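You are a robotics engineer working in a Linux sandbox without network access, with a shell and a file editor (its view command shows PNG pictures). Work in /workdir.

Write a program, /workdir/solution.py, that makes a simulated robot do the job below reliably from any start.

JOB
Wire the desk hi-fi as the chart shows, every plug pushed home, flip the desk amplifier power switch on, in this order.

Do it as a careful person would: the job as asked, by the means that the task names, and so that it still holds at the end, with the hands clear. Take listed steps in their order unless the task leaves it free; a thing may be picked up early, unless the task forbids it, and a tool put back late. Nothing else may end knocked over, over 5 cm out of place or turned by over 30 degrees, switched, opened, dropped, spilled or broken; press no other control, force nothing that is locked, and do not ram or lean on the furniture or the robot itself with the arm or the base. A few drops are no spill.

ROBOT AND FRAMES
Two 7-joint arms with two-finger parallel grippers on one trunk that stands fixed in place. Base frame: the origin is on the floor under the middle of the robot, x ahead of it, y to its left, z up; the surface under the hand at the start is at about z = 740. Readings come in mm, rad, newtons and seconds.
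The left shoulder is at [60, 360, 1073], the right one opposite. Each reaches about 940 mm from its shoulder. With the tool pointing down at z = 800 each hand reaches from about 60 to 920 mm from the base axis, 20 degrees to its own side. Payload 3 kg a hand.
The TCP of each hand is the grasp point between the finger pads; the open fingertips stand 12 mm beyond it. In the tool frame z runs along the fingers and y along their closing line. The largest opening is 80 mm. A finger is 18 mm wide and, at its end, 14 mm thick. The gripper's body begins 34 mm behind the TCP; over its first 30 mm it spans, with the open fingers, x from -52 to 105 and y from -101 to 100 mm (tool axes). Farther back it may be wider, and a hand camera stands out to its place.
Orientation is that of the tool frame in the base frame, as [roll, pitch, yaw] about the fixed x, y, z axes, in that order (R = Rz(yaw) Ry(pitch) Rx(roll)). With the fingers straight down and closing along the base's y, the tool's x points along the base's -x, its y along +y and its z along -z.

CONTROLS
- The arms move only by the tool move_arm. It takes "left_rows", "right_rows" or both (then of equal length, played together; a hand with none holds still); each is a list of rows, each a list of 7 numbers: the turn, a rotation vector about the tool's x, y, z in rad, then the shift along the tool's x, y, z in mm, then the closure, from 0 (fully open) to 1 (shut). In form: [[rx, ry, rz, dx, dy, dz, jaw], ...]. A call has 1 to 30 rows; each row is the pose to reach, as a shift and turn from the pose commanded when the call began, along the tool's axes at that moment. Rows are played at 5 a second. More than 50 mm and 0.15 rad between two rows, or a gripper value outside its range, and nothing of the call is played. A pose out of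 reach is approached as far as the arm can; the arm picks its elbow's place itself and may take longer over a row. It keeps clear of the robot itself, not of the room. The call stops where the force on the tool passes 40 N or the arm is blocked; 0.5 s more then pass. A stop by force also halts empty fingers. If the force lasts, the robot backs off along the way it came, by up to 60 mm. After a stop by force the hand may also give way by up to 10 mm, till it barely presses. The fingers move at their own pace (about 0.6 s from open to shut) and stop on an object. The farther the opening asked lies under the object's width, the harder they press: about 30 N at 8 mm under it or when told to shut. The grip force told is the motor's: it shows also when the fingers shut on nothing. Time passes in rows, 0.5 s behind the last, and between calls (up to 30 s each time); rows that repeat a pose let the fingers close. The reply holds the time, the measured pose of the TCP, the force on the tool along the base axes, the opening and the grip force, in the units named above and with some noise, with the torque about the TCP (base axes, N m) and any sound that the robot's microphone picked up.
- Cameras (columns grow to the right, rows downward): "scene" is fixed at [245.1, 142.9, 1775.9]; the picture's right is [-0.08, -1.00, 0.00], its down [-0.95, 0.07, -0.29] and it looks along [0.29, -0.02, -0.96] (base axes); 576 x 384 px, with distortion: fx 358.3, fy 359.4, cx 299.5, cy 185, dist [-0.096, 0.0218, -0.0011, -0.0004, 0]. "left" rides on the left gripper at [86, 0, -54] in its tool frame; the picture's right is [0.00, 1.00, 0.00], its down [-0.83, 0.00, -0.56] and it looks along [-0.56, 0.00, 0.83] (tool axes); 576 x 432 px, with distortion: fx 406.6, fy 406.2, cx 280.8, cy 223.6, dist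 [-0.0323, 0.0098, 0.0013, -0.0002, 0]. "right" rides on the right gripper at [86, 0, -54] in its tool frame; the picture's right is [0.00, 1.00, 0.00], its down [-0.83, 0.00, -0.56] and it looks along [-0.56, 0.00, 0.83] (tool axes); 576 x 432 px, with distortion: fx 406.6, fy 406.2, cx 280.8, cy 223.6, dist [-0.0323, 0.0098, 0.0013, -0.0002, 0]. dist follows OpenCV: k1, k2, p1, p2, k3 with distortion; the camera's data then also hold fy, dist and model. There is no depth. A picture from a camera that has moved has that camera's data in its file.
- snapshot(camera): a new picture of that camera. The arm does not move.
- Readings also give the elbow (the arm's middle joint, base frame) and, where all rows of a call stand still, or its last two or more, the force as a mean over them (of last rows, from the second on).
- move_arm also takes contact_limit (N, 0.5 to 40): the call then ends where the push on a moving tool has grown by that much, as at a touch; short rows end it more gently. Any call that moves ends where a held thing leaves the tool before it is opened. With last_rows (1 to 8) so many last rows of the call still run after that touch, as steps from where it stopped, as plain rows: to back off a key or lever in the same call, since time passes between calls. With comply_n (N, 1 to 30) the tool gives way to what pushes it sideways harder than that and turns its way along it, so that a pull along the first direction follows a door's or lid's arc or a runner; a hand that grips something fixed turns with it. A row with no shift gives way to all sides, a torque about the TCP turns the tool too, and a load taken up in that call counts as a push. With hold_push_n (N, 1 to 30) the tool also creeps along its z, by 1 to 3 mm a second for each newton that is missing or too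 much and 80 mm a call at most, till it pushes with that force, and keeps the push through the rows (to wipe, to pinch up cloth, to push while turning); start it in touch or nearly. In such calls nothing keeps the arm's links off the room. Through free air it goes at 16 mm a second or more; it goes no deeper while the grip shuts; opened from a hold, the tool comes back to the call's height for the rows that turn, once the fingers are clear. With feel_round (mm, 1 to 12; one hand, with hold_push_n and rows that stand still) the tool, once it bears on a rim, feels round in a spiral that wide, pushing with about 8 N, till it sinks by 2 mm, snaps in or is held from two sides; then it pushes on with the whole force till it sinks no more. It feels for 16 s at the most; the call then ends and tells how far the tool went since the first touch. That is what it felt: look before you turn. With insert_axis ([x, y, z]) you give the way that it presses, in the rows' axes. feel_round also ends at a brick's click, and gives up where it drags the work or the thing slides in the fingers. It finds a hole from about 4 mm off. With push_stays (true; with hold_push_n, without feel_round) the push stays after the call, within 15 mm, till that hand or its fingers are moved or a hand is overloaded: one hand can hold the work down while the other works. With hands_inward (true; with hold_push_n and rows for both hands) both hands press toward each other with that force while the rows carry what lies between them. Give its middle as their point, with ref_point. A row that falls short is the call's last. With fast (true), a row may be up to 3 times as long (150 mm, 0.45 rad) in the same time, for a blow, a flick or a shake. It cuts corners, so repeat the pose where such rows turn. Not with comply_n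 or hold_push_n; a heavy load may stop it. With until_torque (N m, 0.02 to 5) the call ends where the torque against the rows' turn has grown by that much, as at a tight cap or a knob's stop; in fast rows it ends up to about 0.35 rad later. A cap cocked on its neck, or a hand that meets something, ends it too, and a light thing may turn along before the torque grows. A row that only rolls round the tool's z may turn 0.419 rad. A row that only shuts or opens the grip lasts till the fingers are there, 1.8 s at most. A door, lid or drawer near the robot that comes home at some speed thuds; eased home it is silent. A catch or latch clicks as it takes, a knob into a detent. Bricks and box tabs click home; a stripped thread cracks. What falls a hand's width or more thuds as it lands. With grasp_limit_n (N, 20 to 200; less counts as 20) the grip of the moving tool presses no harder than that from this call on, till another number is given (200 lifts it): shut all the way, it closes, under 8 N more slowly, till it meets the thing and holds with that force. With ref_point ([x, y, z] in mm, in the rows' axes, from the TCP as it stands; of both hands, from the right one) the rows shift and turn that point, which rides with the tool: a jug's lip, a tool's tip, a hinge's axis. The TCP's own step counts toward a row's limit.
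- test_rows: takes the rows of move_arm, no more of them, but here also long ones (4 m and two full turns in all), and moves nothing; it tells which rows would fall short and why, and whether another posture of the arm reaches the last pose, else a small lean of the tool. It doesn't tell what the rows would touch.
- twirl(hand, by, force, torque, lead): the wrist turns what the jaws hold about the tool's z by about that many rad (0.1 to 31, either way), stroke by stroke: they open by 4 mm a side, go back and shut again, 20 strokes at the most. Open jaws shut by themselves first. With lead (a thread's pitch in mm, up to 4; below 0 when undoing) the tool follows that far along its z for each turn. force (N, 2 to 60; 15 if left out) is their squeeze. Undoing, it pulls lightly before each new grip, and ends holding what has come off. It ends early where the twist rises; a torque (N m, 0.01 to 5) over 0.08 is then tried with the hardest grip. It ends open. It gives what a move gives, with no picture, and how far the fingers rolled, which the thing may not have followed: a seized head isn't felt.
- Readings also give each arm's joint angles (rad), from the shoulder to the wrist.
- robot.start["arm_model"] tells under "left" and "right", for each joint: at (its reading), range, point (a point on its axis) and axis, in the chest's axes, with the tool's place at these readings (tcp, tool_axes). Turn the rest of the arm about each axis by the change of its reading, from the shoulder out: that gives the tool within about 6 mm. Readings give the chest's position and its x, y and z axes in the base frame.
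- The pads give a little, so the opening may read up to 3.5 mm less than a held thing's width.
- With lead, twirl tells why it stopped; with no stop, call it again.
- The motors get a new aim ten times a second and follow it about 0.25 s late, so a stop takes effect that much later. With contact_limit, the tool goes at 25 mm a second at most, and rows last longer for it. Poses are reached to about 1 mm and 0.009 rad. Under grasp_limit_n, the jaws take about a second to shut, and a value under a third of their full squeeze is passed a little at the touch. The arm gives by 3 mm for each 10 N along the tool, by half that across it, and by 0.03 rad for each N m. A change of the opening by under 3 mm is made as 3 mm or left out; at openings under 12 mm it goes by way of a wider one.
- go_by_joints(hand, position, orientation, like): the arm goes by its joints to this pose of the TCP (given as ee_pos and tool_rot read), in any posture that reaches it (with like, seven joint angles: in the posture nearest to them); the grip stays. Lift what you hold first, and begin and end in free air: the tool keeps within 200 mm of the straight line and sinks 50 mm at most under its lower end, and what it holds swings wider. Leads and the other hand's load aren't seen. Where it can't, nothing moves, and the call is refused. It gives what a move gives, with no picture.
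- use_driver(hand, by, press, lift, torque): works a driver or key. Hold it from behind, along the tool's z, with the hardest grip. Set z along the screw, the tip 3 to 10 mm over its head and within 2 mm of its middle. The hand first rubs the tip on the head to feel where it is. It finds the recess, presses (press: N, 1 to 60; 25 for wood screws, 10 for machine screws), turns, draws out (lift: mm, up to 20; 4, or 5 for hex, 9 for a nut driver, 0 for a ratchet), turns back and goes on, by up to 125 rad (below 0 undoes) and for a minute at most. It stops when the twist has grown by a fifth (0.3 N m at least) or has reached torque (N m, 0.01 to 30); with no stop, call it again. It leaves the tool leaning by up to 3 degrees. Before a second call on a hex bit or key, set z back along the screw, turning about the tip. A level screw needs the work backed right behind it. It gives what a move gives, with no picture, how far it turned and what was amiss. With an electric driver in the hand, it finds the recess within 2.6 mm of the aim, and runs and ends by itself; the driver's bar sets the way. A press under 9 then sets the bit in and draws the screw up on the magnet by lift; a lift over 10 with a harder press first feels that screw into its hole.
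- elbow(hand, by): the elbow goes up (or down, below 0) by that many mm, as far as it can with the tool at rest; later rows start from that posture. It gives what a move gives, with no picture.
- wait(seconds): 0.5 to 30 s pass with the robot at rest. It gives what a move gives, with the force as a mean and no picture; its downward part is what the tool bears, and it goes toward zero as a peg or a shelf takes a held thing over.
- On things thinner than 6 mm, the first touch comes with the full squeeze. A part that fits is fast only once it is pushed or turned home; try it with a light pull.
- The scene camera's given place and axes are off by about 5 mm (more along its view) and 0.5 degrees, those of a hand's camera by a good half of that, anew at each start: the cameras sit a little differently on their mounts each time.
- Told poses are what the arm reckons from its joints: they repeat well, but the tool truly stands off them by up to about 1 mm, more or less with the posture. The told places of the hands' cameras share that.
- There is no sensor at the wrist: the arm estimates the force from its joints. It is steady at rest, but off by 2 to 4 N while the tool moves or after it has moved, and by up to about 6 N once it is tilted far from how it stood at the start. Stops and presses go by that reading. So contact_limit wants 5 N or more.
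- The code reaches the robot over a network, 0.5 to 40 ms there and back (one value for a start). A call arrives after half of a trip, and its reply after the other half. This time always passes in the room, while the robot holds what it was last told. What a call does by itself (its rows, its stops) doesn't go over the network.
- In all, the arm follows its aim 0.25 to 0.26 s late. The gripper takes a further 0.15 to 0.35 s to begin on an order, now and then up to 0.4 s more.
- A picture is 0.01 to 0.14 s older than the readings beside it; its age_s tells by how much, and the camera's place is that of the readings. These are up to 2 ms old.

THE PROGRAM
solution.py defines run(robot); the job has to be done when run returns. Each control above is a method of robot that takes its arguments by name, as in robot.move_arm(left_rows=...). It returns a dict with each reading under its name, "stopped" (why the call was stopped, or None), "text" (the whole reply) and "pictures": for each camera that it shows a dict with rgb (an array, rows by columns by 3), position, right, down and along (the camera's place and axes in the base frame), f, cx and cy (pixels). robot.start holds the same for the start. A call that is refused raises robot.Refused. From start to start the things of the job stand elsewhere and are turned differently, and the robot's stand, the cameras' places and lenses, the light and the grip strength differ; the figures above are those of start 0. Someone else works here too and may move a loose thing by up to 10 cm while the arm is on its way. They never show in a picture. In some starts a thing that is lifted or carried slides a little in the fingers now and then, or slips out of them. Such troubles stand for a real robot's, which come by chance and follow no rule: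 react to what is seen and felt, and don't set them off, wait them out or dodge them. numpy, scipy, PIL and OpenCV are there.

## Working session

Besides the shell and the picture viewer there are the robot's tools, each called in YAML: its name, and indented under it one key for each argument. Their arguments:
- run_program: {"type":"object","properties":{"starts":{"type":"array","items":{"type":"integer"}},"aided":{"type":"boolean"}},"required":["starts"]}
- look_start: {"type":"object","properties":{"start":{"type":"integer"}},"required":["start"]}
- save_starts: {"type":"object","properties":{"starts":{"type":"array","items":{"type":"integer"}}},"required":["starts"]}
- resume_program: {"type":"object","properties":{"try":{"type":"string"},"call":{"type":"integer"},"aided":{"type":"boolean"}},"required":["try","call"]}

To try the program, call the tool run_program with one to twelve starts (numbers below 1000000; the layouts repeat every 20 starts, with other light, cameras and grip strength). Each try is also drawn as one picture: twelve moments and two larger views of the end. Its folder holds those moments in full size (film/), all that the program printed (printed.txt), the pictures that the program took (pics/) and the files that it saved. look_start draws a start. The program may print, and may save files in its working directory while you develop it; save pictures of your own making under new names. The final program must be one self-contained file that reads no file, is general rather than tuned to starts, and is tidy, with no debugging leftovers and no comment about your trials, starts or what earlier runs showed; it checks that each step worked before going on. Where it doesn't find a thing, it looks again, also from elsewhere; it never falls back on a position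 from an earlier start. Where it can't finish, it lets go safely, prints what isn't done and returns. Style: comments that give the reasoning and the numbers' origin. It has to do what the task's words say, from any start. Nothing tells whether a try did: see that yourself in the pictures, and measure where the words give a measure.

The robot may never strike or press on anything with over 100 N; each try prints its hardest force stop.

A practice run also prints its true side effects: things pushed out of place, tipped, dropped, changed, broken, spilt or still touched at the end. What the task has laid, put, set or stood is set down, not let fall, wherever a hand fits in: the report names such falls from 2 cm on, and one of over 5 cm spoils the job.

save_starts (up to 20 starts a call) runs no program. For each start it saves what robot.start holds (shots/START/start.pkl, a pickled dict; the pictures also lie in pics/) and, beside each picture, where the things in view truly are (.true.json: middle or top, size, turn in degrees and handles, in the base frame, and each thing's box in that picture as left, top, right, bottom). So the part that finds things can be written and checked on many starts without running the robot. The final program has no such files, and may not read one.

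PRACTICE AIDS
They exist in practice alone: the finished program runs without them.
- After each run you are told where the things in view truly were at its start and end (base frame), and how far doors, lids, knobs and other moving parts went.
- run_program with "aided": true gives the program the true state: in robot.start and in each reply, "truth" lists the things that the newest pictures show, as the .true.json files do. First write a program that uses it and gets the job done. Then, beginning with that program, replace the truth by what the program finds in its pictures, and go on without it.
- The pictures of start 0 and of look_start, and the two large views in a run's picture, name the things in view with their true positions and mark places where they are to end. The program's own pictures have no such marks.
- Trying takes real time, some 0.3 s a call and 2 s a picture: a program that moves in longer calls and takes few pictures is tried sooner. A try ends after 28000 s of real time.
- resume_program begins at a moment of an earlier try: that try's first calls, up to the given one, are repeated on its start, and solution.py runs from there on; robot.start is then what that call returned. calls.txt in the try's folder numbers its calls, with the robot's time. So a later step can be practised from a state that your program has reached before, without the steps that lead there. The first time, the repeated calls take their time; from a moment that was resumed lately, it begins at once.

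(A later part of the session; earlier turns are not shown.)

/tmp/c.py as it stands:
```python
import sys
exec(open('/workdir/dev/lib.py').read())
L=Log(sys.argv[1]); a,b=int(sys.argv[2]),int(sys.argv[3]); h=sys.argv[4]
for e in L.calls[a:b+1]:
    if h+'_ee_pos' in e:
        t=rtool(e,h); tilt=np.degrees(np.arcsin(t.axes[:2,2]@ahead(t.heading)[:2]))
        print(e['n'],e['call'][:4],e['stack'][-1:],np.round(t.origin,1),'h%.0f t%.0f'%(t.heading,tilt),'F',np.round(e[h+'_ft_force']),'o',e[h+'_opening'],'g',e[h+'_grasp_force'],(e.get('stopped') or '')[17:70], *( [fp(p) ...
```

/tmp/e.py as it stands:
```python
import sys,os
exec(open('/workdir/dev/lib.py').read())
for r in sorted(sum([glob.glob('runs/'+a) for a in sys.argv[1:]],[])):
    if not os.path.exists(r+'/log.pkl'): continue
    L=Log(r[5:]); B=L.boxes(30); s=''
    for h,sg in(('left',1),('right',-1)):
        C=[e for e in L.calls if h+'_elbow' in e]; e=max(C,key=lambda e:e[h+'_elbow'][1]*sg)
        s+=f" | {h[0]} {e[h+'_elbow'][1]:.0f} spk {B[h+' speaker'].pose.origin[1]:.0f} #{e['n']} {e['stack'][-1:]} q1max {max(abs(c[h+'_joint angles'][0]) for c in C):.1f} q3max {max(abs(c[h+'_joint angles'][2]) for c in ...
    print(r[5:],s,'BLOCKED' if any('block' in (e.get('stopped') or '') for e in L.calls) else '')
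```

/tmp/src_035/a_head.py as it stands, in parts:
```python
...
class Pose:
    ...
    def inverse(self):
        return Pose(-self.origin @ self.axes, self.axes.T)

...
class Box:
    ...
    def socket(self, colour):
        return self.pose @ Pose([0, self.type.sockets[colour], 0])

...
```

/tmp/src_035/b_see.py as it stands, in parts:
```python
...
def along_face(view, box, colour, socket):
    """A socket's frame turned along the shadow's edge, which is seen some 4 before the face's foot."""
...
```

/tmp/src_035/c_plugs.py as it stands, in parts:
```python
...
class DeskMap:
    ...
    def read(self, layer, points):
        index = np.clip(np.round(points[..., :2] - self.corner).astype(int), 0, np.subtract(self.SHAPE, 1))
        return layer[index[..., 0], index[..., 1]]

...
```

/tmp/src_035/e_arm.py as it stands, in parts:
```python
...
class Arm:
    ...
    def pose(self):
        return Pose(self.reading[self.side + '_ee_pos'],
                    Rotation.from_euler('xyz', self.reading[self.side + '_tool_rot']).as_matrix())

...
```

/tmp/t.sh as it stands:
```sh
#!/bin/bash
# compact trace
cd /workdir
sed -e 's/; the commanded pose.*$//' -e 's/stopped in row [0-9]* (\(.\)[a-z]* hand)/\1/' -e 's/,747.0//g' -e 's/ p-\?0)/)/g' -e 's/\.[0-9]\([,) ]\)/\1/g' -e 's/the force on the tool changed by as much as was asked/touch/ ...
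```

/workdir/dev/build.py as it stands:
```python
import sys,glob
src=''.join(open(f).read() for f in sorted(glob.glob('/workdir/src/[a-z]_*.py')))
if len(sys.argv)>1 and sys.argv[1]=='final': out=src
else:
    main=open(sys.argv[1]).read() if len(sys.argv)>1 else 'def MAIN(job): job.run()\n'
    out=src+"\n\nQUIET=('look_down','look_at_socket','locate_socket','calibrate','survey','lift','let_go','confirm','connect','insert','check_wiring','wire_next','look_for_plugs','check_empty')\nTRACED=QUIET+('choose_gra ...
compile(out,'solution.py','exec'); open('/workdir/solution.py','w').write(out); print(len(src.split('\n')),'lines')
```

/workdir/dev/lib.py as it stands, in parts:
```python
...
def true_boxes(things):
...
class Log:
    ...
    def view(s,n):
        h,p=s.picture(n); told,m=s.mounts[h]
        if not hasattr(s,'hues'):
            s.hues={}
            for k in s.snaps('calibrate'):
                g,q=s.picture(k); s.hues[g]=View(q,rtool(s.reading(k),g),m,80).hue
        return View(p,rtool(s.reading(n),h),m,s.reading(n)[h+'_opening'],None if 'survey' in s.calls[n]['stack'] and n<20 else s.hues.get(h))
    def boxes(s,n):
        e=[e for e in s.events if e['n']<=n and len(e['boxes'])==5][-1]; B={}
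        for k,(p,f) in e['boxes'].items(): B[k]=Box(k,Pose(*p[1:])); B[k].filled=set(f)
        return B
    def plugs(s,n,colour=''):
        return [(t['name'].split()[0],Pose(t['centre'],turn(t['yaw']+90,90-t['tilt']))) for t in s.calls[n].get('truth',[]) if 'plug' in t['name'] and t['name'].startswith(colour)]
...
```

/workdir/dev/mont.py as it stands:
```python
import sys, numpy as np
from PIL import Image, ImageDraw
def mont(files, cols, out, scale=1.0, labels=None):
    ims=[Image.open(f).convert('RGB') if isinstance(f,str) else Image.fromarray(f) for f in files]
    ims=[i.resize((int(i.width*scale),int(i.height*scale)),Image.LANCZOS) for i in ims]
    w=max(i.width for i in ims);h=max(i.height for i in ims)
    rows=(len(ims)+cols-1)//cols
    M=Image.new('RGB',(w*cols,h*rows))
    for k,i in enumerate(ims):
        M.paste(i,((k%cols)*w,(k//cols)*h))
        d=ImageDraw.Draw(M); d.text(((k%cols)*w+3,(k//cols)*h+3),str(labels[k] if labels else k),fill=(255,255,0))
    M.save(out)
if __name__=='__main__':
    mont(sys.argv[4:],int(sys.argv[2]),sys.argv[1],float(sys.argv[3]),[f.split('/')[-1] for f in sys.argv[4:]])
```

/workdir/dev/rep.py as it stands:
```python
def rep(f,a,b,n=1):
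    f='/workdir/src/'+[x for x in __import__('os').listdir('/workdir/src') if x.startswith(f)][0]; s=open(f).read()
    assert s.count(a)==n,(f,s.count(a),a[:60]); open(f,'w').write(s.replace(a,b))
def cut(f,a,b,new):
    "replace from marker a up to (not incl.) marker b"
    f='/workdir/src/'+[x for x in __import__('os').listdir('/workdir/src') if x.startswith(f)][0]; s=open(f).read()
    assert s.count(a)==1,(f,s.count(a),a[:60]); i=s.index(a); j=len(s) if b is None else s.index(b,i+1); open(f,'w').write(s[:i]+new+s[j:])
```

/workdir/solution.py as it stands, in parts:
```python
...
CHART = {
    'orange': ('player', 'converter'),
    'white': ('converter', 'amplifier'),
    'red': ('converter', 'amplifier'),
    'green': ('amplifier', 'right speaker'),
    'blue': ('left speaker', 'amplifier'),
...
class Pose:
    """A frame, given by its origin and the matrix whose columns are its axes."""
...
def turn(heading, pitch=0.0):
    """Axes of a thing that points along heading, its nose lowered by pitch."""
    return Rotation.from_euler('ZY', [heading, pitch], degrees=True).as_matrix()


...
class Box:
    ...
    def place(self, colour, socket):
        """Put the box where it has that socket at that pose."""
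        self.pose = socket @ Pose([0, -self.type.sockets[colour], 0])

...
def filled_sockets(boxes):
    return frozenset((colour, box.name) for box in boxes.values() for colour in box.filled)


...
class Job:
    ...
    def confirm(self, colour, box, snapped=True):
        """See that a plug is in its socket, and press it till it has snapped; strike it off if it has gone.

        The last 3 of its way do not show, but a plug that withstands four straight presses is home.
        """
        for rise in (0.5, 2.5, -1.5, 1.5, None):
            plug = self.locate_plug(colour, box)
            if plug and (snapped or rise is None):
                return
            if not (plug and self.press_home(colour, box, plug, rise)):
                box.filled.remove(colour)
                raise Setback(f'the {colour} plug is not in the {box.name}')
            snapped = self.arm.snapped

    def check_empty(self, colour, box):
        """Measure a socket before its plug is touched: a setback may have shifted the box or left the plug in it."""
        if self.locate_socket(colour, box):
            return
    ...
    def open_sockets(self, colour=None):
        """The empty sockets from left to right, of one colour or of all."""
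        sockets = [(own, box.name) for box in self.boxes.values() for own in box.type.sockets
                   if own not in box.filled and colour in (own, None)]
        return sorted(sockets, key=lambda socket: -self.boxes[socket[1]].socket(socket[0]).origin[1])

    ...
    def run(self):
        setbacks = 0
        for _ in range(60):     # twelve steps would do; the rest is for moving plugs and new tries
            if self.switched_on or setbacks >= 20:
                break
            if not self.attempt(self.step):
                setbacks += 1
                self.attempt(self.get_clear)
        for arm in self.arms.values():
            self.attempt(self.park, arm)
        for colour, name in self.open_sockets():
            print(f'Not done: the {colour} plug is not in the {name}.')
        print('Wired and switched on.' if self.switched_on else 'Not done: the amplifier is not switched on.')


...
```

```bash
cd /workdir; for r in runs/035_*; do echo -n "$(basename $r):$(grep -c 'heard: snap' $r/trace.txt) "; done; echo; python3 /tmp/e.py '035*'; /tmp/t.sh 035_start97 | sed -E 's/#[0-9]+ reach: [^|]*\| //g'; grep -c " drag " runs/035*/trace.txt | tr '\n' ' '
```

```text
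035_start113:10 035_start66:10 035_start69:10 035_start71:10 035_start72:10 035_start74:10 035_start76:10 035_start78:10 035_start79:10 035_start80:10 035_start93:10 035_start97:10 
035_start113  | l 441 spk 445 #419 ['check_wiring'] q1max 0.9 q3max 0.5 | r -378 spk -310 #199 ['wire_next'] q1max 0.8 q3max 0.4 
035_start66  | l 454 spk 446 #291 ['feel_in'] q1max 1.2 q3max 0.8 | r -404 spk -294 #236 ['wire_next'] q1max 1.7 q3max 1.0 
035_start69  | l 477 spk 495 #405 ['check_wiring'] q1max 1.1 q3max 0.7 | r -384 spk -262 #370 ['measure_hold'] q1max 0.9 q3max 0.6 
035_start71  | l 537 spk 496 #278 ['take'] q1max 1.0 q3max 0.7 | r -374 spk -244 #273 ['take'] q1max 1.3 q3max 1.1 
035_start72  | l 390 spk 396 #325 ['measure_hold'] q1max 1.1 q3max 0.6 | r -418 spk -344 #376 ['look_at_socket'] q1max 1.4 q3max 0.9 
035_start74  | l 464 spk 496 #307 ['wire_next'] q1max 1.0 q3max 0.6 | r -374 spk -270 #135 ['wire_next'] q1max 1.0 q3max 0.5 
035_start76  | l 546 spk 536 #237 ['take'] q1max 1.2 q3max 0.9 | r -387 spk -212 #22 ['look_down'] q1max 1.3 q3max 0.9 
035_start78  | l 466 spk 494 #346 ['take'] q1max 0.9 q3max 0.5 | r -419 spk -262 #62 ['wire_next'] q1max 1.6 q3max 0.9 
035_start79  | l 454 spk 392 #468 ['check_wiring'] q1max 1.1 q3max 0.6 | r -415 spk -354 #479 ['look_at_socket'] q1max 0.9 q3max 0.8 
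035_start80  | l 519 spk 494 #40 ['take'] q1max 1.2 q3max 0.8 | r -409 spk -266 #360 ['look_down'] q1max 1.9 q3max 1.1 
035_start93  | l 425 spk 446 #406 ['check_wiring'] q1max 0.9 q3max 0.5 | r -389 spk -304 #249 ['wire_next'] q1max 0.7 q3max 0.4 
035_start97  | l 442 spk 454 #53 ['press_home'] q1max 1.1 q3max 0.6 | r -397 spk -304 #320 ['look_down'] q1max 1.1 q3max 0.8 

#23 CG blue P(469,404 h15) left speaker -> G(c35 (h15 p21) o48 F) | push [5 10 11 2] False | push [0 5 9 10 9 3] True | #50 press_home blue left speaker P(669,453,775 h1 p1) 0 -> True | 
#67 CG red P(574,37 h-7) converter -> G(c6 (h-7 p22) o24 F) | push [0 5 9 11 13 12 12 12 8 8 8 7 8 11 17 22 22 27 30 4] False | push [4 7 13 19 24 29 5] False | #81 feel_in -> False | #110 ['insert'] l: touch | push [0 6 8 12 15 17 4] True | #114 press_home red converter P(679,77,776 h3 p2) 0 -> True | 
#138 CG white P(604,85 h16) amplifier -> None | 
#141 CG orange P(521,319 h13) player -> G(c5 (h13 p22) o30 F) | #155 mh -> None | push [-2 4 8 11 12 11 12 12 8 7 6 8 6 7 10 13 18 19 21 2] True | 
#190 CG white P(604,85 h17) amplifier -> None | 
#193 CG orange P(604,182 h-8) converter -> G(c21 (h2 p22) o35 F) | #196 take !! the fingers did not close squarely on the orange plug | 
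#221 CG white P(577,172 h8) converter -> G(c89 (h40 p5) o43 loose cov) | 
#226 CG green P(577,-360 h-11) right speaker -> G(c8 (h-11 p27) o48 F) | #247 ['feel_in'] r: it sank and bears again or is held from two sides | push [1 5 8 11 13 12 0] True | 
#262 CG white P(577,172 h8) converter -> G(c89 (h40 p5) o43 loose cov) | 
#286 CG white P(604,85 h12) amplifier -> None | 
#289 CG red P(566,-51 h-56) amplifier -> G(c0 (h-56 p22) o30 F) | push [4 13 14 14 2] True | 
#326 CG white P(577,172 h8) converter -> G(c89 (h40 p5) o43 loose cov) | 
#327 CG orange P(611,182 h-6) converter -> G(c4 (h-6 p22) o30 F) | push [1 6 8 9 9 8 10 8 9 9 13 20 23 25 29 3] False | push [3 8 12 17 22 28 30 6] False | #343 feel_in -> False | #369 ['insert'] l: touch | push [0 5 8 10 16 21 22 29 2] False | #373 press_home orange converter P(679,173,775 h4) 0 -> True | push [0 2 10 14 16 21 26 29 6] False | #389 press_home orange converter P(681,174,776 h4 p1) 2 -> True | push [0 5 9 15 14 4] True | #405 press_home orange converter P(681,174,776 h3 p2) -1 -> True | 
#422 CG white P(577,171 h11) converter -> None | 
#426 CG blue P(601,-147 h-3) amplifier -> G(c0 (h-3 p27) o48 F) | push [-1 5 5 5 9 12 16 19 20 18 3] True | 
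#465 CG green P(610,-231 h-13) amplifier -> G(c19 (h-13 p27) o48 F) | push [-1 5 4 6 8 12 16 20 19 19 3] True | 
#505 CG white P(577,171 h12) converter -> None | 
#510 CG white P(604,85 h12) amplifier -> None | 
#510 CG white P(604,85 h12) amplifier -> None | #518 set_down P(551,31,754 h-0 p5) -> None | #510 drag . white P(604,85 h12) amplifier -> True | 
#532 CG white P(609,33 h-0) amplifier -> G(c0 (h-0 p22) o30 F) | push [1 6 9 12 15 19 17 19 2] True | 
#567 CG white P(581,170 h58) converter -> G(c81 (h58 p5) o30 loose) | 
#568 CG white P(581,170 h58) converter -> G(c81 (h58 p5) o30 loose) | #581 set_down P(556,120,758 h7 p5) -> None | 
#596 CG white P(571,128 h42) converter -> G(c0 (h42 p22) o30 F) | push [0 5 8 12 13 18 17 17 2] True | #649 lamp_is_lit  -> False | #659 ['push'] None ['heard: click'] | push [0 0 0 1 3 4 0 0] True | #661 lamp_is_lit  -> True | #649 flip_switch  -> None | 
runs/035_start113/trace.txt:0 runs/035_start66/trace.txt:0 runs/035_start69/trace.txt:0 runs/035_start71/trace.txt:0 runs/035_start72/trace.txt:0 runs/035_start74/trace.txt:0 runs/035_start76/trace.txt:0 runs/035_start78/trace.txt:0 runs/035_start79/trace.txt:0 runs/035_start80/trace.txt:0 runs/035_start93/trace.txt:0 runs/035_start97/trace.txt:1 
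```

```bash
cd /workdir; python3 /tmp/c.py 035_start97 339 420 left orange | cut -c1-190 | sed -e 's/move //' ; grep -n "measure_hold" runs/035_start97/trace.txt | cut -c1-170 | head
```

```text
339 ['take'] [609.1 183.6 755.7] h-6 t22 F [ 0. -2.  2.] o 13.6 g 0.0 
340 ['take'] [609.1 183.6 755.7] h-6 t22 F [ 0. -1.  2.] o 12.6 g 26.2 
341 ['lift'] [608.9 183.8 808.1] h-6 t22 F [ 0. -1. -1.] o 12.6 g 25.8 
342 ['measure_hold'] [587.3 164.2 819.3] h6 t-12 F [ 0. -0. -0.] o 12.6 g 25.7 
344 ['feel_in'] [639.4 159.3 784.8] h7 t22 F [-1. -0.  1.] o 12.6 g 26.4 
345 ['feel_in'] [652.6 162.  785.3] h7 t22 F [ 0. -1.  1.] o 12.6 g 25.8 
346 ['feel_in'] [661.7 161.6 784.4] h7 t22 F [-1. -2.  1.] o 12.5 g 26.3  (left hand): the force on the tool changed by as muc
347 ['push'] [661.8 161.5 784.6] h7 t22 F [-6. -2.  1.] o 12.5 g 26.2 
348 ['push'] [662.5 162.7 784.8] h7 t22 F [-8. -2. -0.] o 12.5 g 25.7 
349 ['push'] [664.2 163.6 784.7] h7 t22 F [-9. -0. -0.] o 12.5 g 25.8 
350 ['push'] [666.  164.5 784.7] h7 t21 F [-9.  1. -1.] o 12.5 g 26.2 
351 ['push'] [667.8 165.8 785. ] h7 t21 F [-9.  2. -4.] o 12.5 g 26.1 
352 ['push'] [669.8 166.8 785.1] h7 t21 F [-10.   3.  -3.] o 12.6 g 25.9 
353 ['push'] [671.8 168.2 785.4] h7 t21 F [-8.  2. -4.] o 12.6 g 25.7 
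354 ['push'] [673.9 169.2 785.6] h7 t21 F [-9.  3. -5.] o 12.6 g 26.2 
355 ['push'] [675.4 170.5 785.5] h7 t21 F [-9.  2. -4.] o 12.6 g 26.0 
356 ['push'] [675.9 170.8 785.5] h7 t21 F [-14.   3.  -3.] o 12.6 g 25.5 
357 ['push'] [676.3 170.9 785.6] h7 t21 F [-20.   1.  -1.] o 12.6 g 25.7 
358 ['push'] [676.8 171.1 785.6] h7 t21 F [-23.   1.   0.] o 12.5 g 26.3 
359 ['push'] [677.4 171.3 785.6] h7 t21 F [-25.  -0.   1.] o 12.5 g 26.0 
360 ['push'] [678.1 171.4 785.3] h7 t21 F [-29.  -1.   2.] o 12.5 g 25.7 
361 ['push'] [678.  171.5 785. ] h7 t22 F [-3. -2. -5.] o 12.5 g 26.1 
362 ['push'] [678.  171.5 785.2] h7 t21 F [-8. -3. -6.] o 12.5 g 26.5 
363 ['push'] [678.1 171.5 785.4] h7 t21 F [-12.  -3.  -8.] o 12.5 g 26.2 
364 ['push'] [678.2 171.5 785.5] h7 t21 F [-16.  -3.  -9.] o 12.5 g 26.0 
365 ['push'] [678.2 171.5 785.7] h7 t21 F [-22.  -3.  -7.] o 12.5 g 25.5 
366 ['push'] [678.3 171.5 785.8] h7 t21 F [-28.  -2.  -8.] o 12.5 g 25.5 
367 ['push'] [678.5 171.5 786. ] h7 t21 F [-31.  -2.  -7.] o 12.5 g 25.9 
368 ['push'] [677.8 172.  788.4] h7 t21 F [-6. -3. -9.] o 12.5 g 26.2 
369 ['insert'] [676.4 171.7 789.4] h7 t22 F [-3. -1. -5.] o 12.6 g 25.7 (left hand): the force on the tool changed by as much
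370 ['let_go'] [676.1 171.7 789.2] h7 t22 F [ 0. -0. -0.] o 25.6 g 0.1 
371 ['let_go'] [673.  171.3 821.1] h7 t22 F [ 1. -1.  1.] o 25.6 g 0.0 
372 ['look_at_socket'] [635.2 158.3 836.2] h7 t8 F [ 0. -1. -0.] o 79.9 g 0.0 
374 ['press_home'] [649.7 170.8 812.6] h7 t22 F [-0.  0.  0.] o 24.5 g 0.0 
375 ['press_home'] [648.3 170.4 800.2] h7 t22 F [ 1. -0.  1.] o 24.5 g 0.1 
376 ['press_home'] [649.8 170.8 782. ] h7 t22 F [ 1. -1.  2.] o 24.5 g 0.1 
377 ['press_home'] [649.7 170.9 781.9] h7 t22 F [ 0. -2.  1.] o 6.2 g 26.2 
378 ['push'] [649.8 170.7 782.5] h6 t21 F [-4. -2. -0.] o 6.2 g 26.3 
379 ['push'] [650.6 170.7 783.1] h6 t21 F [-8. -1.  1.] o 6.2 g 26.3 
380 ['push'] [652.1 171.4 783.2] h6 t21 F [-10.  -1.   1.] o 6.2 g 26.4 
381 ['push'] [652.2 171.3 783. ] h7 t21 F [-16.  -1.   2.] o 6.2 g 26.2 
382 ['push'] [652.2 171.1 782.9] h6 t21 F [-21.  -1.   2.] o 6.2 g 26.1 
383 ['push'] [652.9 171.  782.8] h7 t21 F [-22.  -0.   1.] o 6.2 g 26.0 
384 ['push'] [653.1 171.  782.8] h7 t21 F [-29.  -0.   2.] o 6.2 g 26.2 
385 ['push'] [653.1 171.2 783.3] h7 t22 F [-2. -1. -4.] o 6.2 g 25.6 
386 ['let_go'] [653.  171.2 783.3] h7 t22 F [1. 1. 0.] o 19.2 g 0.2 
387 ['let_go'] [650.8 171.8 814.9] h7 t22 F [ 0. -1.  1.] o 19.2 g 0.0 
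388 ['look_at_socket'] [633.6 167.3 836.9] h7 t8 F [ 2. -0.  0.] o 79.9 g 0.2 
390 ['press_home'] [650.8 171.6 813.2] h7 t22 F [1. 0. 2.] o 23.8 g 0.1 
391 ['press_home'] [652.1 171.5 801.3] h7 t22 F [ 1. -0.  1.] o 23.8 g 0.0 
392 ['press_home'] [652.1 171.4 783.7] h7 t22 F [1. 1. 2.] o 23.8 g 0.0 
393 ['press_home'] [652.2 171.5 783.8] h7 t22 F [1. 1. 2.] o 6.2 g 25.9 
394 ['push'] [651.8 171.7 784.2] h6 t22 F [-1. -2. -1.] o 6.2 g 25.9 
395 ['push'] [651.8 171.7 784.7] h6 t22 F [-9. -2. -2.] o 6.2 g 26.0 
396 ['push'] [652.3 172.  785. ] h6 t21 F [-13.  -2.  -2.] o 6.2 g 26.6 
397 ['push'] [652.3 172.1 785.2] h6 t21 F [-15.  -2.  -4.] o 6.2 g 25.7 
398 ['push'] [652.4 172.2 785.3] h6 t21 F [-20.  -2.  -4.] o 6.2 g 25.8 
399 ['push'] [652.4 172.3 785.5] h6 t21 F [-26.  -2.  -5.] o 6.2 g 26.4 
400 ['push'] [653.4 172.2 786.2] h6 t21 F [-28.  -2.  -4.] o 6.4 g 25.7 
401 ['push'] [653.5 172.1 787.3] h6 t21 F [-5. -3. -8.] o 6.4 g 25.6 
402 ['let_go'] [653.2 172.4 785.8] h6 t21 F [ 0. -1.  0.] o 19.5 g 0.1 
403 ['let_go'] [651.2 172.  821.9] h7 t22 F [-0. -0.  1.] o 19.5 g 0.1 
404 ['look_at_socket'] [636.3 168.1 837. ] h7 t8 F [-0. -1.  1.] o 79.9 g 0.1 
406 ['press_home'] [650.7 171.9 813. ] h7 t22 F [0. 0. 2.] o 24.2 g 0.0 
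407 ['press_home'] [651.5 172.7 802.1] h7 t22 F [ 0. -1.  3.] o 24.2 g 0.2 
408 ['press_home'] [651.4 171.9 783.8] h7 t22 F [0. 0. 2.] o 24.2 g 0.1 
409 ['press_home'] [651.4 171.7 783.8] h6 t22 F [ 0. -0.  1.] o 5.9 g 26.1 
410 ['push'] [651.3 171.7 782.4] h6 t22 F [-5. -1.  2.] o 5.9 g 25.9 
411 ['push'] [651.4 172.1 780.6] h6 t21 F [-9. -2.  1.] o 5.9 g 25.7 
412 ['push'] [651.5 172.2 780.8] h6 t21 F [-15.  -3.   0.] o 5.9 g 26.2 
413 ['push'] [652.7 172.1 781.6] h6 t21 F [-14.  -3.   1.] o 5.9 g 25.9 
414 ['push'] [653.  172.2 782.4] h6 t21 F [-4. -2.  1.] o 5.9 g 26.3 
415 ['let_go'] [653.  172.3 782.4] h6 t21 F [ 1. -0.  1.] o 18.9 g 0.1 
416 ['let_go'] [650.3 171.6 813.6] h7 t22 F [ 1. -0. -1.] o 18.9 g 0.1 
417 ['look_at_socket'] [635.5 168.1 836.1] h7 t8 F [ 1. -0.  0.] o 79.9 g 0.1 
420 ['look_down'] [631.2 167.8 930.3] h7 t5 F [ 1. -1.  0.] o 79.9 g 0.2 
3:#38-40 measure_hold blue left speaker P(-14.0,0.0,14.2 h0 p-21) 0 -> P(-14.1,0.0,13.9 h0 p-22)
13:#79-81 measure_hold red converter P(-2.4,0.1,10.0 h0 p-22) 0 -> P(-2.4,0.1,10.0 h0 p-22)
27:#155-157 measure_hold orange player P(0.7,-0.0,8.8 h-0 p-22) 0 -> None
42:#241-243 measure_hold green right speaker P(-12.0,-0.0,15.9 h-0 p-27) 0 -> P(-12.5,-0.0,15.0 h-0 p-24)
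53:#303-306 measure_hold red amplifier P(-2.3,-0.0,9.4 h-0 p-22) 0 -> P(-2.3,-0.0,9.4 h-0 p-22)
62:#341-343 measure_hold orange converter P(1.1,-0.0,8.9 h-0 p-22) 0 -> P(1.1,-0.0,8.8 h-0 p-22)
82:#441-444 measure_hold blue amplifier P(-4.2,0.0,12.5 h0 p-27) 0 -> P(-4.2,0.0,12.5 h0 p-27)
90:#480-483 measure_hold green amplifier P(-12.7,-0.0,15.7 h-0 p-27) 0 -> P(-12.7,-0.0,15.7 h-0 p-27)
```

```bash
cd /workdir; grep -h -B1 " press_home " runs/02[1-9]*/trace.txt runs/03*/trace.txt | grep -v "^--" | paste - - | sed -E 's/.*\] (True|False).*press_home ([a-z]+) .*\) (-?[0-9.]+) -> (.*)/\2 \3 \1/' | awk '{k=($1=="blue"||$1=="green")?"banana":"phono"; print k,$2,$3}' | sort | uniq -c | head -20
cat > /tmp/h1.py <<'E'
import sys,os
exec(open('/workdir/dev/lib.py').read())
from multiprocessing import Pool
def job(r):
    L=Log(r[5:]); out=[]
    for e in L.events:
        if e['event']!='locate_plug' or not e['out']: continue
        n=e['n']; colour,name=e['args']; 
        if L.calls[n]['call']!='snapshot': continue
        v=L.view(n); B=L.boxes(n); box=B[name]
        T=[p.heading for c,p in L.plugs(n) if p.origin[2]>770 and abs(box.pose.inverse()(p.origin)[1])<box.type.width/2]
        tb=true_boxes(L.calls[n]['truth']).get(name)
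        t=tb.heading if tb else np.median(T) if T else None
        if t is None: continue
        h=along_face(v,box,colour,box.socket(colour)).heading
        out.append((r[5:],n,name,colour,round(t,1),round(box.pose.heading-t,1),round(h-t,1),bool(tb)))
    return out
if __name__=='__main__':
    R=[r for r in sorted(sum([glob.glob('runs/'+a) for a in sys.argv[1:]],[])) if os.path.exists(r+'/log.pkl')]
    O=sum(Pool(2).map(job,R),[]); A=np.array([o[5:7] for o in O])
    print(len(O),np.percentile(abs(A),[50,90,99,100],axis=0))
    for o in O:
        if abs(o[6])>3: print(o)
E
timeout 550 python3 /tmp/h1.py '035*' '031_start6*'
```

```text
      1 banana 0.5 False
     21 banana 0.5 True
      1 phono -1.5 True
      1 phono 0.5 False
      6 phono 0.5 True
      1 phono 2.5 False
      1 phono ['press_home'] stopped
      1 phono locate_plug blue
414 [[ 0.4    0.6  ]
 [ 2.2    2.8  ]
 [ 4.948  5.061]
 [ 7.9   11.5  ]]
('031_start60', 434, 'left speaker', 'blue', -0.0, 0.2, -5.5, True)
('031_start60', 446, 'amplifier', 'red', -0.0, 2.1, 3.2, True)
('031_start61', 395, 'left speaker', 'blue', np.float64(3.0), np.float64(-1.8), np.float64(-3.3), False)
('031_start61', 494, 'converter', 'white', np.float64(0.0), np.float64(0.2), np.float64(-7.4), False)
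('031_start61', 509, 'right speaker', 'green', 4.0, -0.8, -4.8, True)
('031_start62', 423, 'amplifier', 'white', -0.0, -0.1, 3.1, True)
('031_start64', 52, 'amplifier', 'white', -0.0, 0.1, 3.6, True)
('031_start64', 236, 'left speaker', 'blue', -0.0, 0.7, -4.3, True)
('031_start64', 407, 'amplifier', 'red', -0.0, -3.0, 3.6, True)
('031_start64', 411, 'amplifier', 'green', -0.0, -3.0, -3.3, True)
('031_start65', 306, 'left speaker', 'blue', np.float64(0.0), np.float64(1.1), np.float64(-4.2), False)
('031_start65', 392, 'converter', 'white', -1.0, 2.5, 3.7, True)
('035_start113', 70, 'left speaker', 'blue', -0.0, -4.6, -3.4, True)
('035_start113', 425, 'amplifier', 'red', 1.0, -0.4, 3.6, True)
('035_start66', 398, 'amplifier', 'red', -0.0, 0.3, 3.1, True)
('035_start69', 391, 'left speaker', 'blue', -0.0, -1.3, -4.6, True)
('035_start69', 397, 'converter', 'white', -0.0, 0.3, 3.8, True)
('035_start69', 414, 'right speaker', 'green', -5.0, -1.2, -3.1, True)
('035_start72', 398, 'right speaker', 'green', -8.0, 2.6, -3.2, True)
('035_start74', 408, 'right speaker', 'green', -10.0, -1.8, -3.6, True)
('035_start78', 442, 'converter', 'white', -0.0, 0.4, 4.6, True)
('035_start79', 458, 'left speaker', 'blue', np.float64(0.0), np.float64(-0.2), np.float64(-4.8), False)
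('035_start79', 464, 'converter', 'white', np.float64(0.0), np.float64(0.1), np.float64(-7.0), False)
('035_start80', 432, 'left speaker', 'blue', -0.0, -0.8, -4.6, True)
('035_start97', 63, 'left speaker', 'blue', -2.0, 2.6, 4.5, True)
('035_start97', 626, 'converter', 'white', -0.0, -0.4, 3.8, True)
('035_start97', 628, 'left speaker', 'blue', -2.0, 2.6, -5.1, True)
('035_start97', 641, 'amplifier', 'white', -0.0, 0.3, 11.5, True)
```

```bash
cd /workdir; cat > /tmp/p19.py <<'E'
exec(open('/workdir/dev/rep.py').read())
rep('f','''        The last 3 of its way do not show, but a plug that withstands four straight presses is home.
        """
        for rise in (0.5, 2.5, -1.5, 1.5, None):
''','''        The last 3 of its way do not show, but a plug that withstands six presses at different angles is home.
        """
        for rise in (0.5, -1.5, 2.5, -3.0, 1.5, 0.0, None):
''')
rep('f','''            snapped = self.arm.snapped

    def check_empty''','''            snapped = self.arm.snapped
            if not snapped:     # the box may have turned under a push, and the plug with it
                box.place(colour, Pose(box.socket(colour).origin, turn((box.pose.heading + plug.heading) / 2)))

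    def check_empty''')
rep('f','''        for colour, name in self.open_sockets():
            print(f'Not done: the {colour} plug is not in the {name}.')
''','''        for colour, names in CHART.items():
            for name in names:
                if (colour, name) not in filled_sockets(self.boxes):
                    print(f'Not done: the {colour} plug is not in the {name}.')
''')
E
python3 /tmp/p19.py; python3 dev/build.py final; python3 -m pyflakes solution.py 2>&1 | head; awk 'length>120 {print FILENAME": "FNR": "length}' src/*.py; grep -l "left the tool" runs/02[7-9]*/trace.txt runs/03*/trace.txt; grep -n -i -E "\b(runs?|starts?|trials?|tries|tried|debug|todo)\b" solution.py | grep "#\|\"\"\"" | cut -c1-160
python3 - <<'E'
import ast,re,collections
s=open('/workdir/solution.py').read(); t=ast.parse(s)
names=[n.name for n in ast.walk(t) if isinstance(n,(ast.FunctionDef,ast.ClassDef))]+[x.id for n in t.body if isinstance(n,ast.Assign) for x in n.targets if isinstance(x,ast.Name)]
names+=[n.attr for n in ast.walk(t) if isinstance(n,ast.Attribute) and isinstance(n.ctx,ast.Store)]
print([n for n in set(names) if len(re.findall(r'\b'+n+r'\b',s))<2])
for f in ast.walk(t):
    if isinstance(f,ast.FunctionDef):
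        L={n.id for n in ast.walk(f) if isinstance(n,ast.Name) and isinstance(n.ctx,ast.Load)}
        S={n.id for n in ast.walk(f) if isinstance(n,ast.Name) and isinstance(n.ctx,ast.Store)}|{a.arg for a in f.args.args}
        if S-L-{'_'}: print(f.name,S-L-{'_'})
E
```

```text
1804 lines
python3.13: No module named pyflakes
src/c_plugs.py: 110: 125
src/d_plan.py: 121: 124
src/d_plan.py: 277: 121
src/e_arm.py: 132: 122
src/e_arm.py: 149: 121
runs/027_start20/trace.txt
runs/028_start47/trace.txt
runs/028_start57/trace.txt
runs/031_start61/trace.txt
runs/031_start63/trace.txt
runs/031_start67/trace.txt
runs/035_start69/trace.txt
22:# The hi-fi. Sizes are measured on the parts; where they stand is found anew in each run.
32:# Along a plug's axis, from its middle: the black strain relief runs from -reach to rear,
128:    """0 at start, 1 at end."""
302:        """How well outlines (trials x points x 3) lie on colour steps.
759:    wanted = min(10.0, room([start]), room([goal])) - 0.5       # 10 covers the arm's lag in bends
984:    # As a last resort, a loose cord that runs alongside is pinched and drawn along with it.
1144:        """Go by joints to a pose high up, in the posture of the start, if the arm needs that.
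1787:        for _ in range(60):     # twelve steps would do; the rest is for moving plugs and new tries
['__matmul__', '__call__']
```

```bash
cd /workdir; ls; wc -l solution.py; awk 'length>120{print FILENAME": "FNR": "length}' src/*.py; cat dev/build.py
```

```text
dev
pics
runs
shots
solution.py
src
src_v11
start0
view
1803 solution.py
src/c_plugs.py: 110: 125
src/d_plan.py: 121: 124
src/d_plan.py: 277: 121
src/e_arm.py: 132: 122
src/e_arm.py: 149: 121
import sys,glob
src=''.join(open(f).read() for f in sorted(glob.glob('/workdir/src/[a-z]_*.py')))
if len(sys.argv)>1 and sys.argv[1]=='final': out=src
else:
    main=open(sys.argv[1]).read() if len(sys.argv)>1 else 'def MAIN(job): job.run()\n'
    out=src+"\n\nQUIET=('look_down','look_at_socket','locate_socket','calibrate','survey','lift','let_go','confirm','connect','insert','check_wiring','wire_next','look_for_plugs','check_empty')\nTRACED=QUIET+('choose_grasp','take','set_down','measure_hold','feel_in','locate_plug','flip_switch','press_home','lamp_is_lit','get_clear','drag','recover_plugs')\n"+main+open('/workdir/dev/wrap.py').read()
compile(out,'solution.py','exec'); open('/workdir/solution.py','w').write(out); print(len(src.split('\n')),'lines')
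```

```bash
cd /workdir; sed -n 106,113p src/c_plugs.py; echo ---; sed -n 118,123p src/d_plan.py; echo ---; sed -n 274,279p src/d_plan.py; echo ---; sed -n 129,134p src/e_arm.py; echo ---; sed -n 146,151p src/e_arm.py; cat dev/rep.py
```

```text
        normals = image_normals(view.project, points, np.insert(np.gradient(section, axis=0), 0, 0, 1) @ pose.axes.T)
        normals *= np.sign(normals[len(arc) // 2, 1])       # the picture is upside down
        pixels = view.project(points + rises[:, None, None] * pose.axes[:, 2])
        steps = np.nan_to_num(sample(view.rgb, pixels + 1.2 * normals) - sample(view.rgb, pixels - 1.2 * normals))
        size = np.sqrt(1 + np.linalg.norm(np.clip(brighter * steps.mean(1), 0, None) if brighter else steps.mean(1), axis=1))
        # The glossy top mirrors the room in soft streaks, which must not count.
        sharpness = size - (np.roll(size, 9) + np.roll(size, -9)) / 2
        at = middles + slopes * x
---
        hanging, fixed, closed = np.zeros((3, *desk.SHAPE), bool)
        filled = filled_sockets(desk.boxes)
        for name, box in filled:        # a cord comes down to the desk some 130 from its socket
            hanging |= desk.leads[name] & (np.linalg.norm(desk.cells - desk.boxes[box].seat(name).origin[:2], axis=2) < 130)
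            fixed |= desk.leads[name] & others
            closed |= desk.leads[name] & (partner_of((name, box)) in filled)
---
        """To a free spot, first out backwards from under what lies on it; else just away. With their costs."""
        for (rank, spot), back in itertools.product(enumerate(spots), (40, 0)):
            goal = Pose(spot.origin, turn(plug.heading + stiff * np.clip(wrap(spot.heading - plug.heading), -25, 25)))
            yield 0.3 * rank + 5 * (back == 0), pinch.shifted(-back * ahead(plug.heading)), goal @ plug.inverse() @ pinch
        pulls = [-length * ahead(piece.heading + aside) for length in (70, 40) for aside in range(-80, 81, 20)]
        costs = [45 + 5 * hindrance(cords, colour, plug.origin + pull, seat.origin) for pull in pulls]
---
            # Leaning high up near the shoulder, the arm folds to its limit and swings its elbow out.
            upright = tool_pose(high.origin, low.heading, 5)
            way = np.array([pose(hand_points(self.opening)) for pose in between(low, upright, np.linspace(0.1, 1, 10))])
            if not self.catches(upright if height > DESK + 150 and clearance(boxes, way).min() > 10 else high, limit=6.0):
                return
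        self.lower(low)
---
        Over many moves its joints wind up; and an elbow bent past straight (0.47 rad) does not bend back.
        """
        like = np.array(self.robot.start[self.side + '_joint angles'])
        if (abs(self.joints - like)[[0, 2, 4]].max() > 0.9 or self.joints[3] < 0.5) and self.pose.origin[2] > DESK + 220:
            self.reading = self.robot.go_by_joints(
                hand=self.side, position=goal.origin.tolist(), like=like.tolist(),
def rep(f,a,b,n=1):
    f='/workdir/src/'+[x for x in __import__('os').listdir('/workdir/src') if x.startswith(f)][0]; s=open(f).read()
    assert s.count(a)==n,(f,s.count(a),a[:60]); open(f,'w').write(s.replace(a,b))
def cut(f,a,b,new):
    "replace from marker a up to (not incl.) marker b"
    f='/workdir/src/'+[x for x in __import__('os').listdir('/workdir/src') if x.startswith(f)][0]; s=open(f).read()
    assert s.count(a)==1,(f,s.count(a),a[:60]); i=s.index(a); j=len(s) if b is None else s.index(b,i+1); open(f,'w').write(s[:i]+new+s[j:])
```

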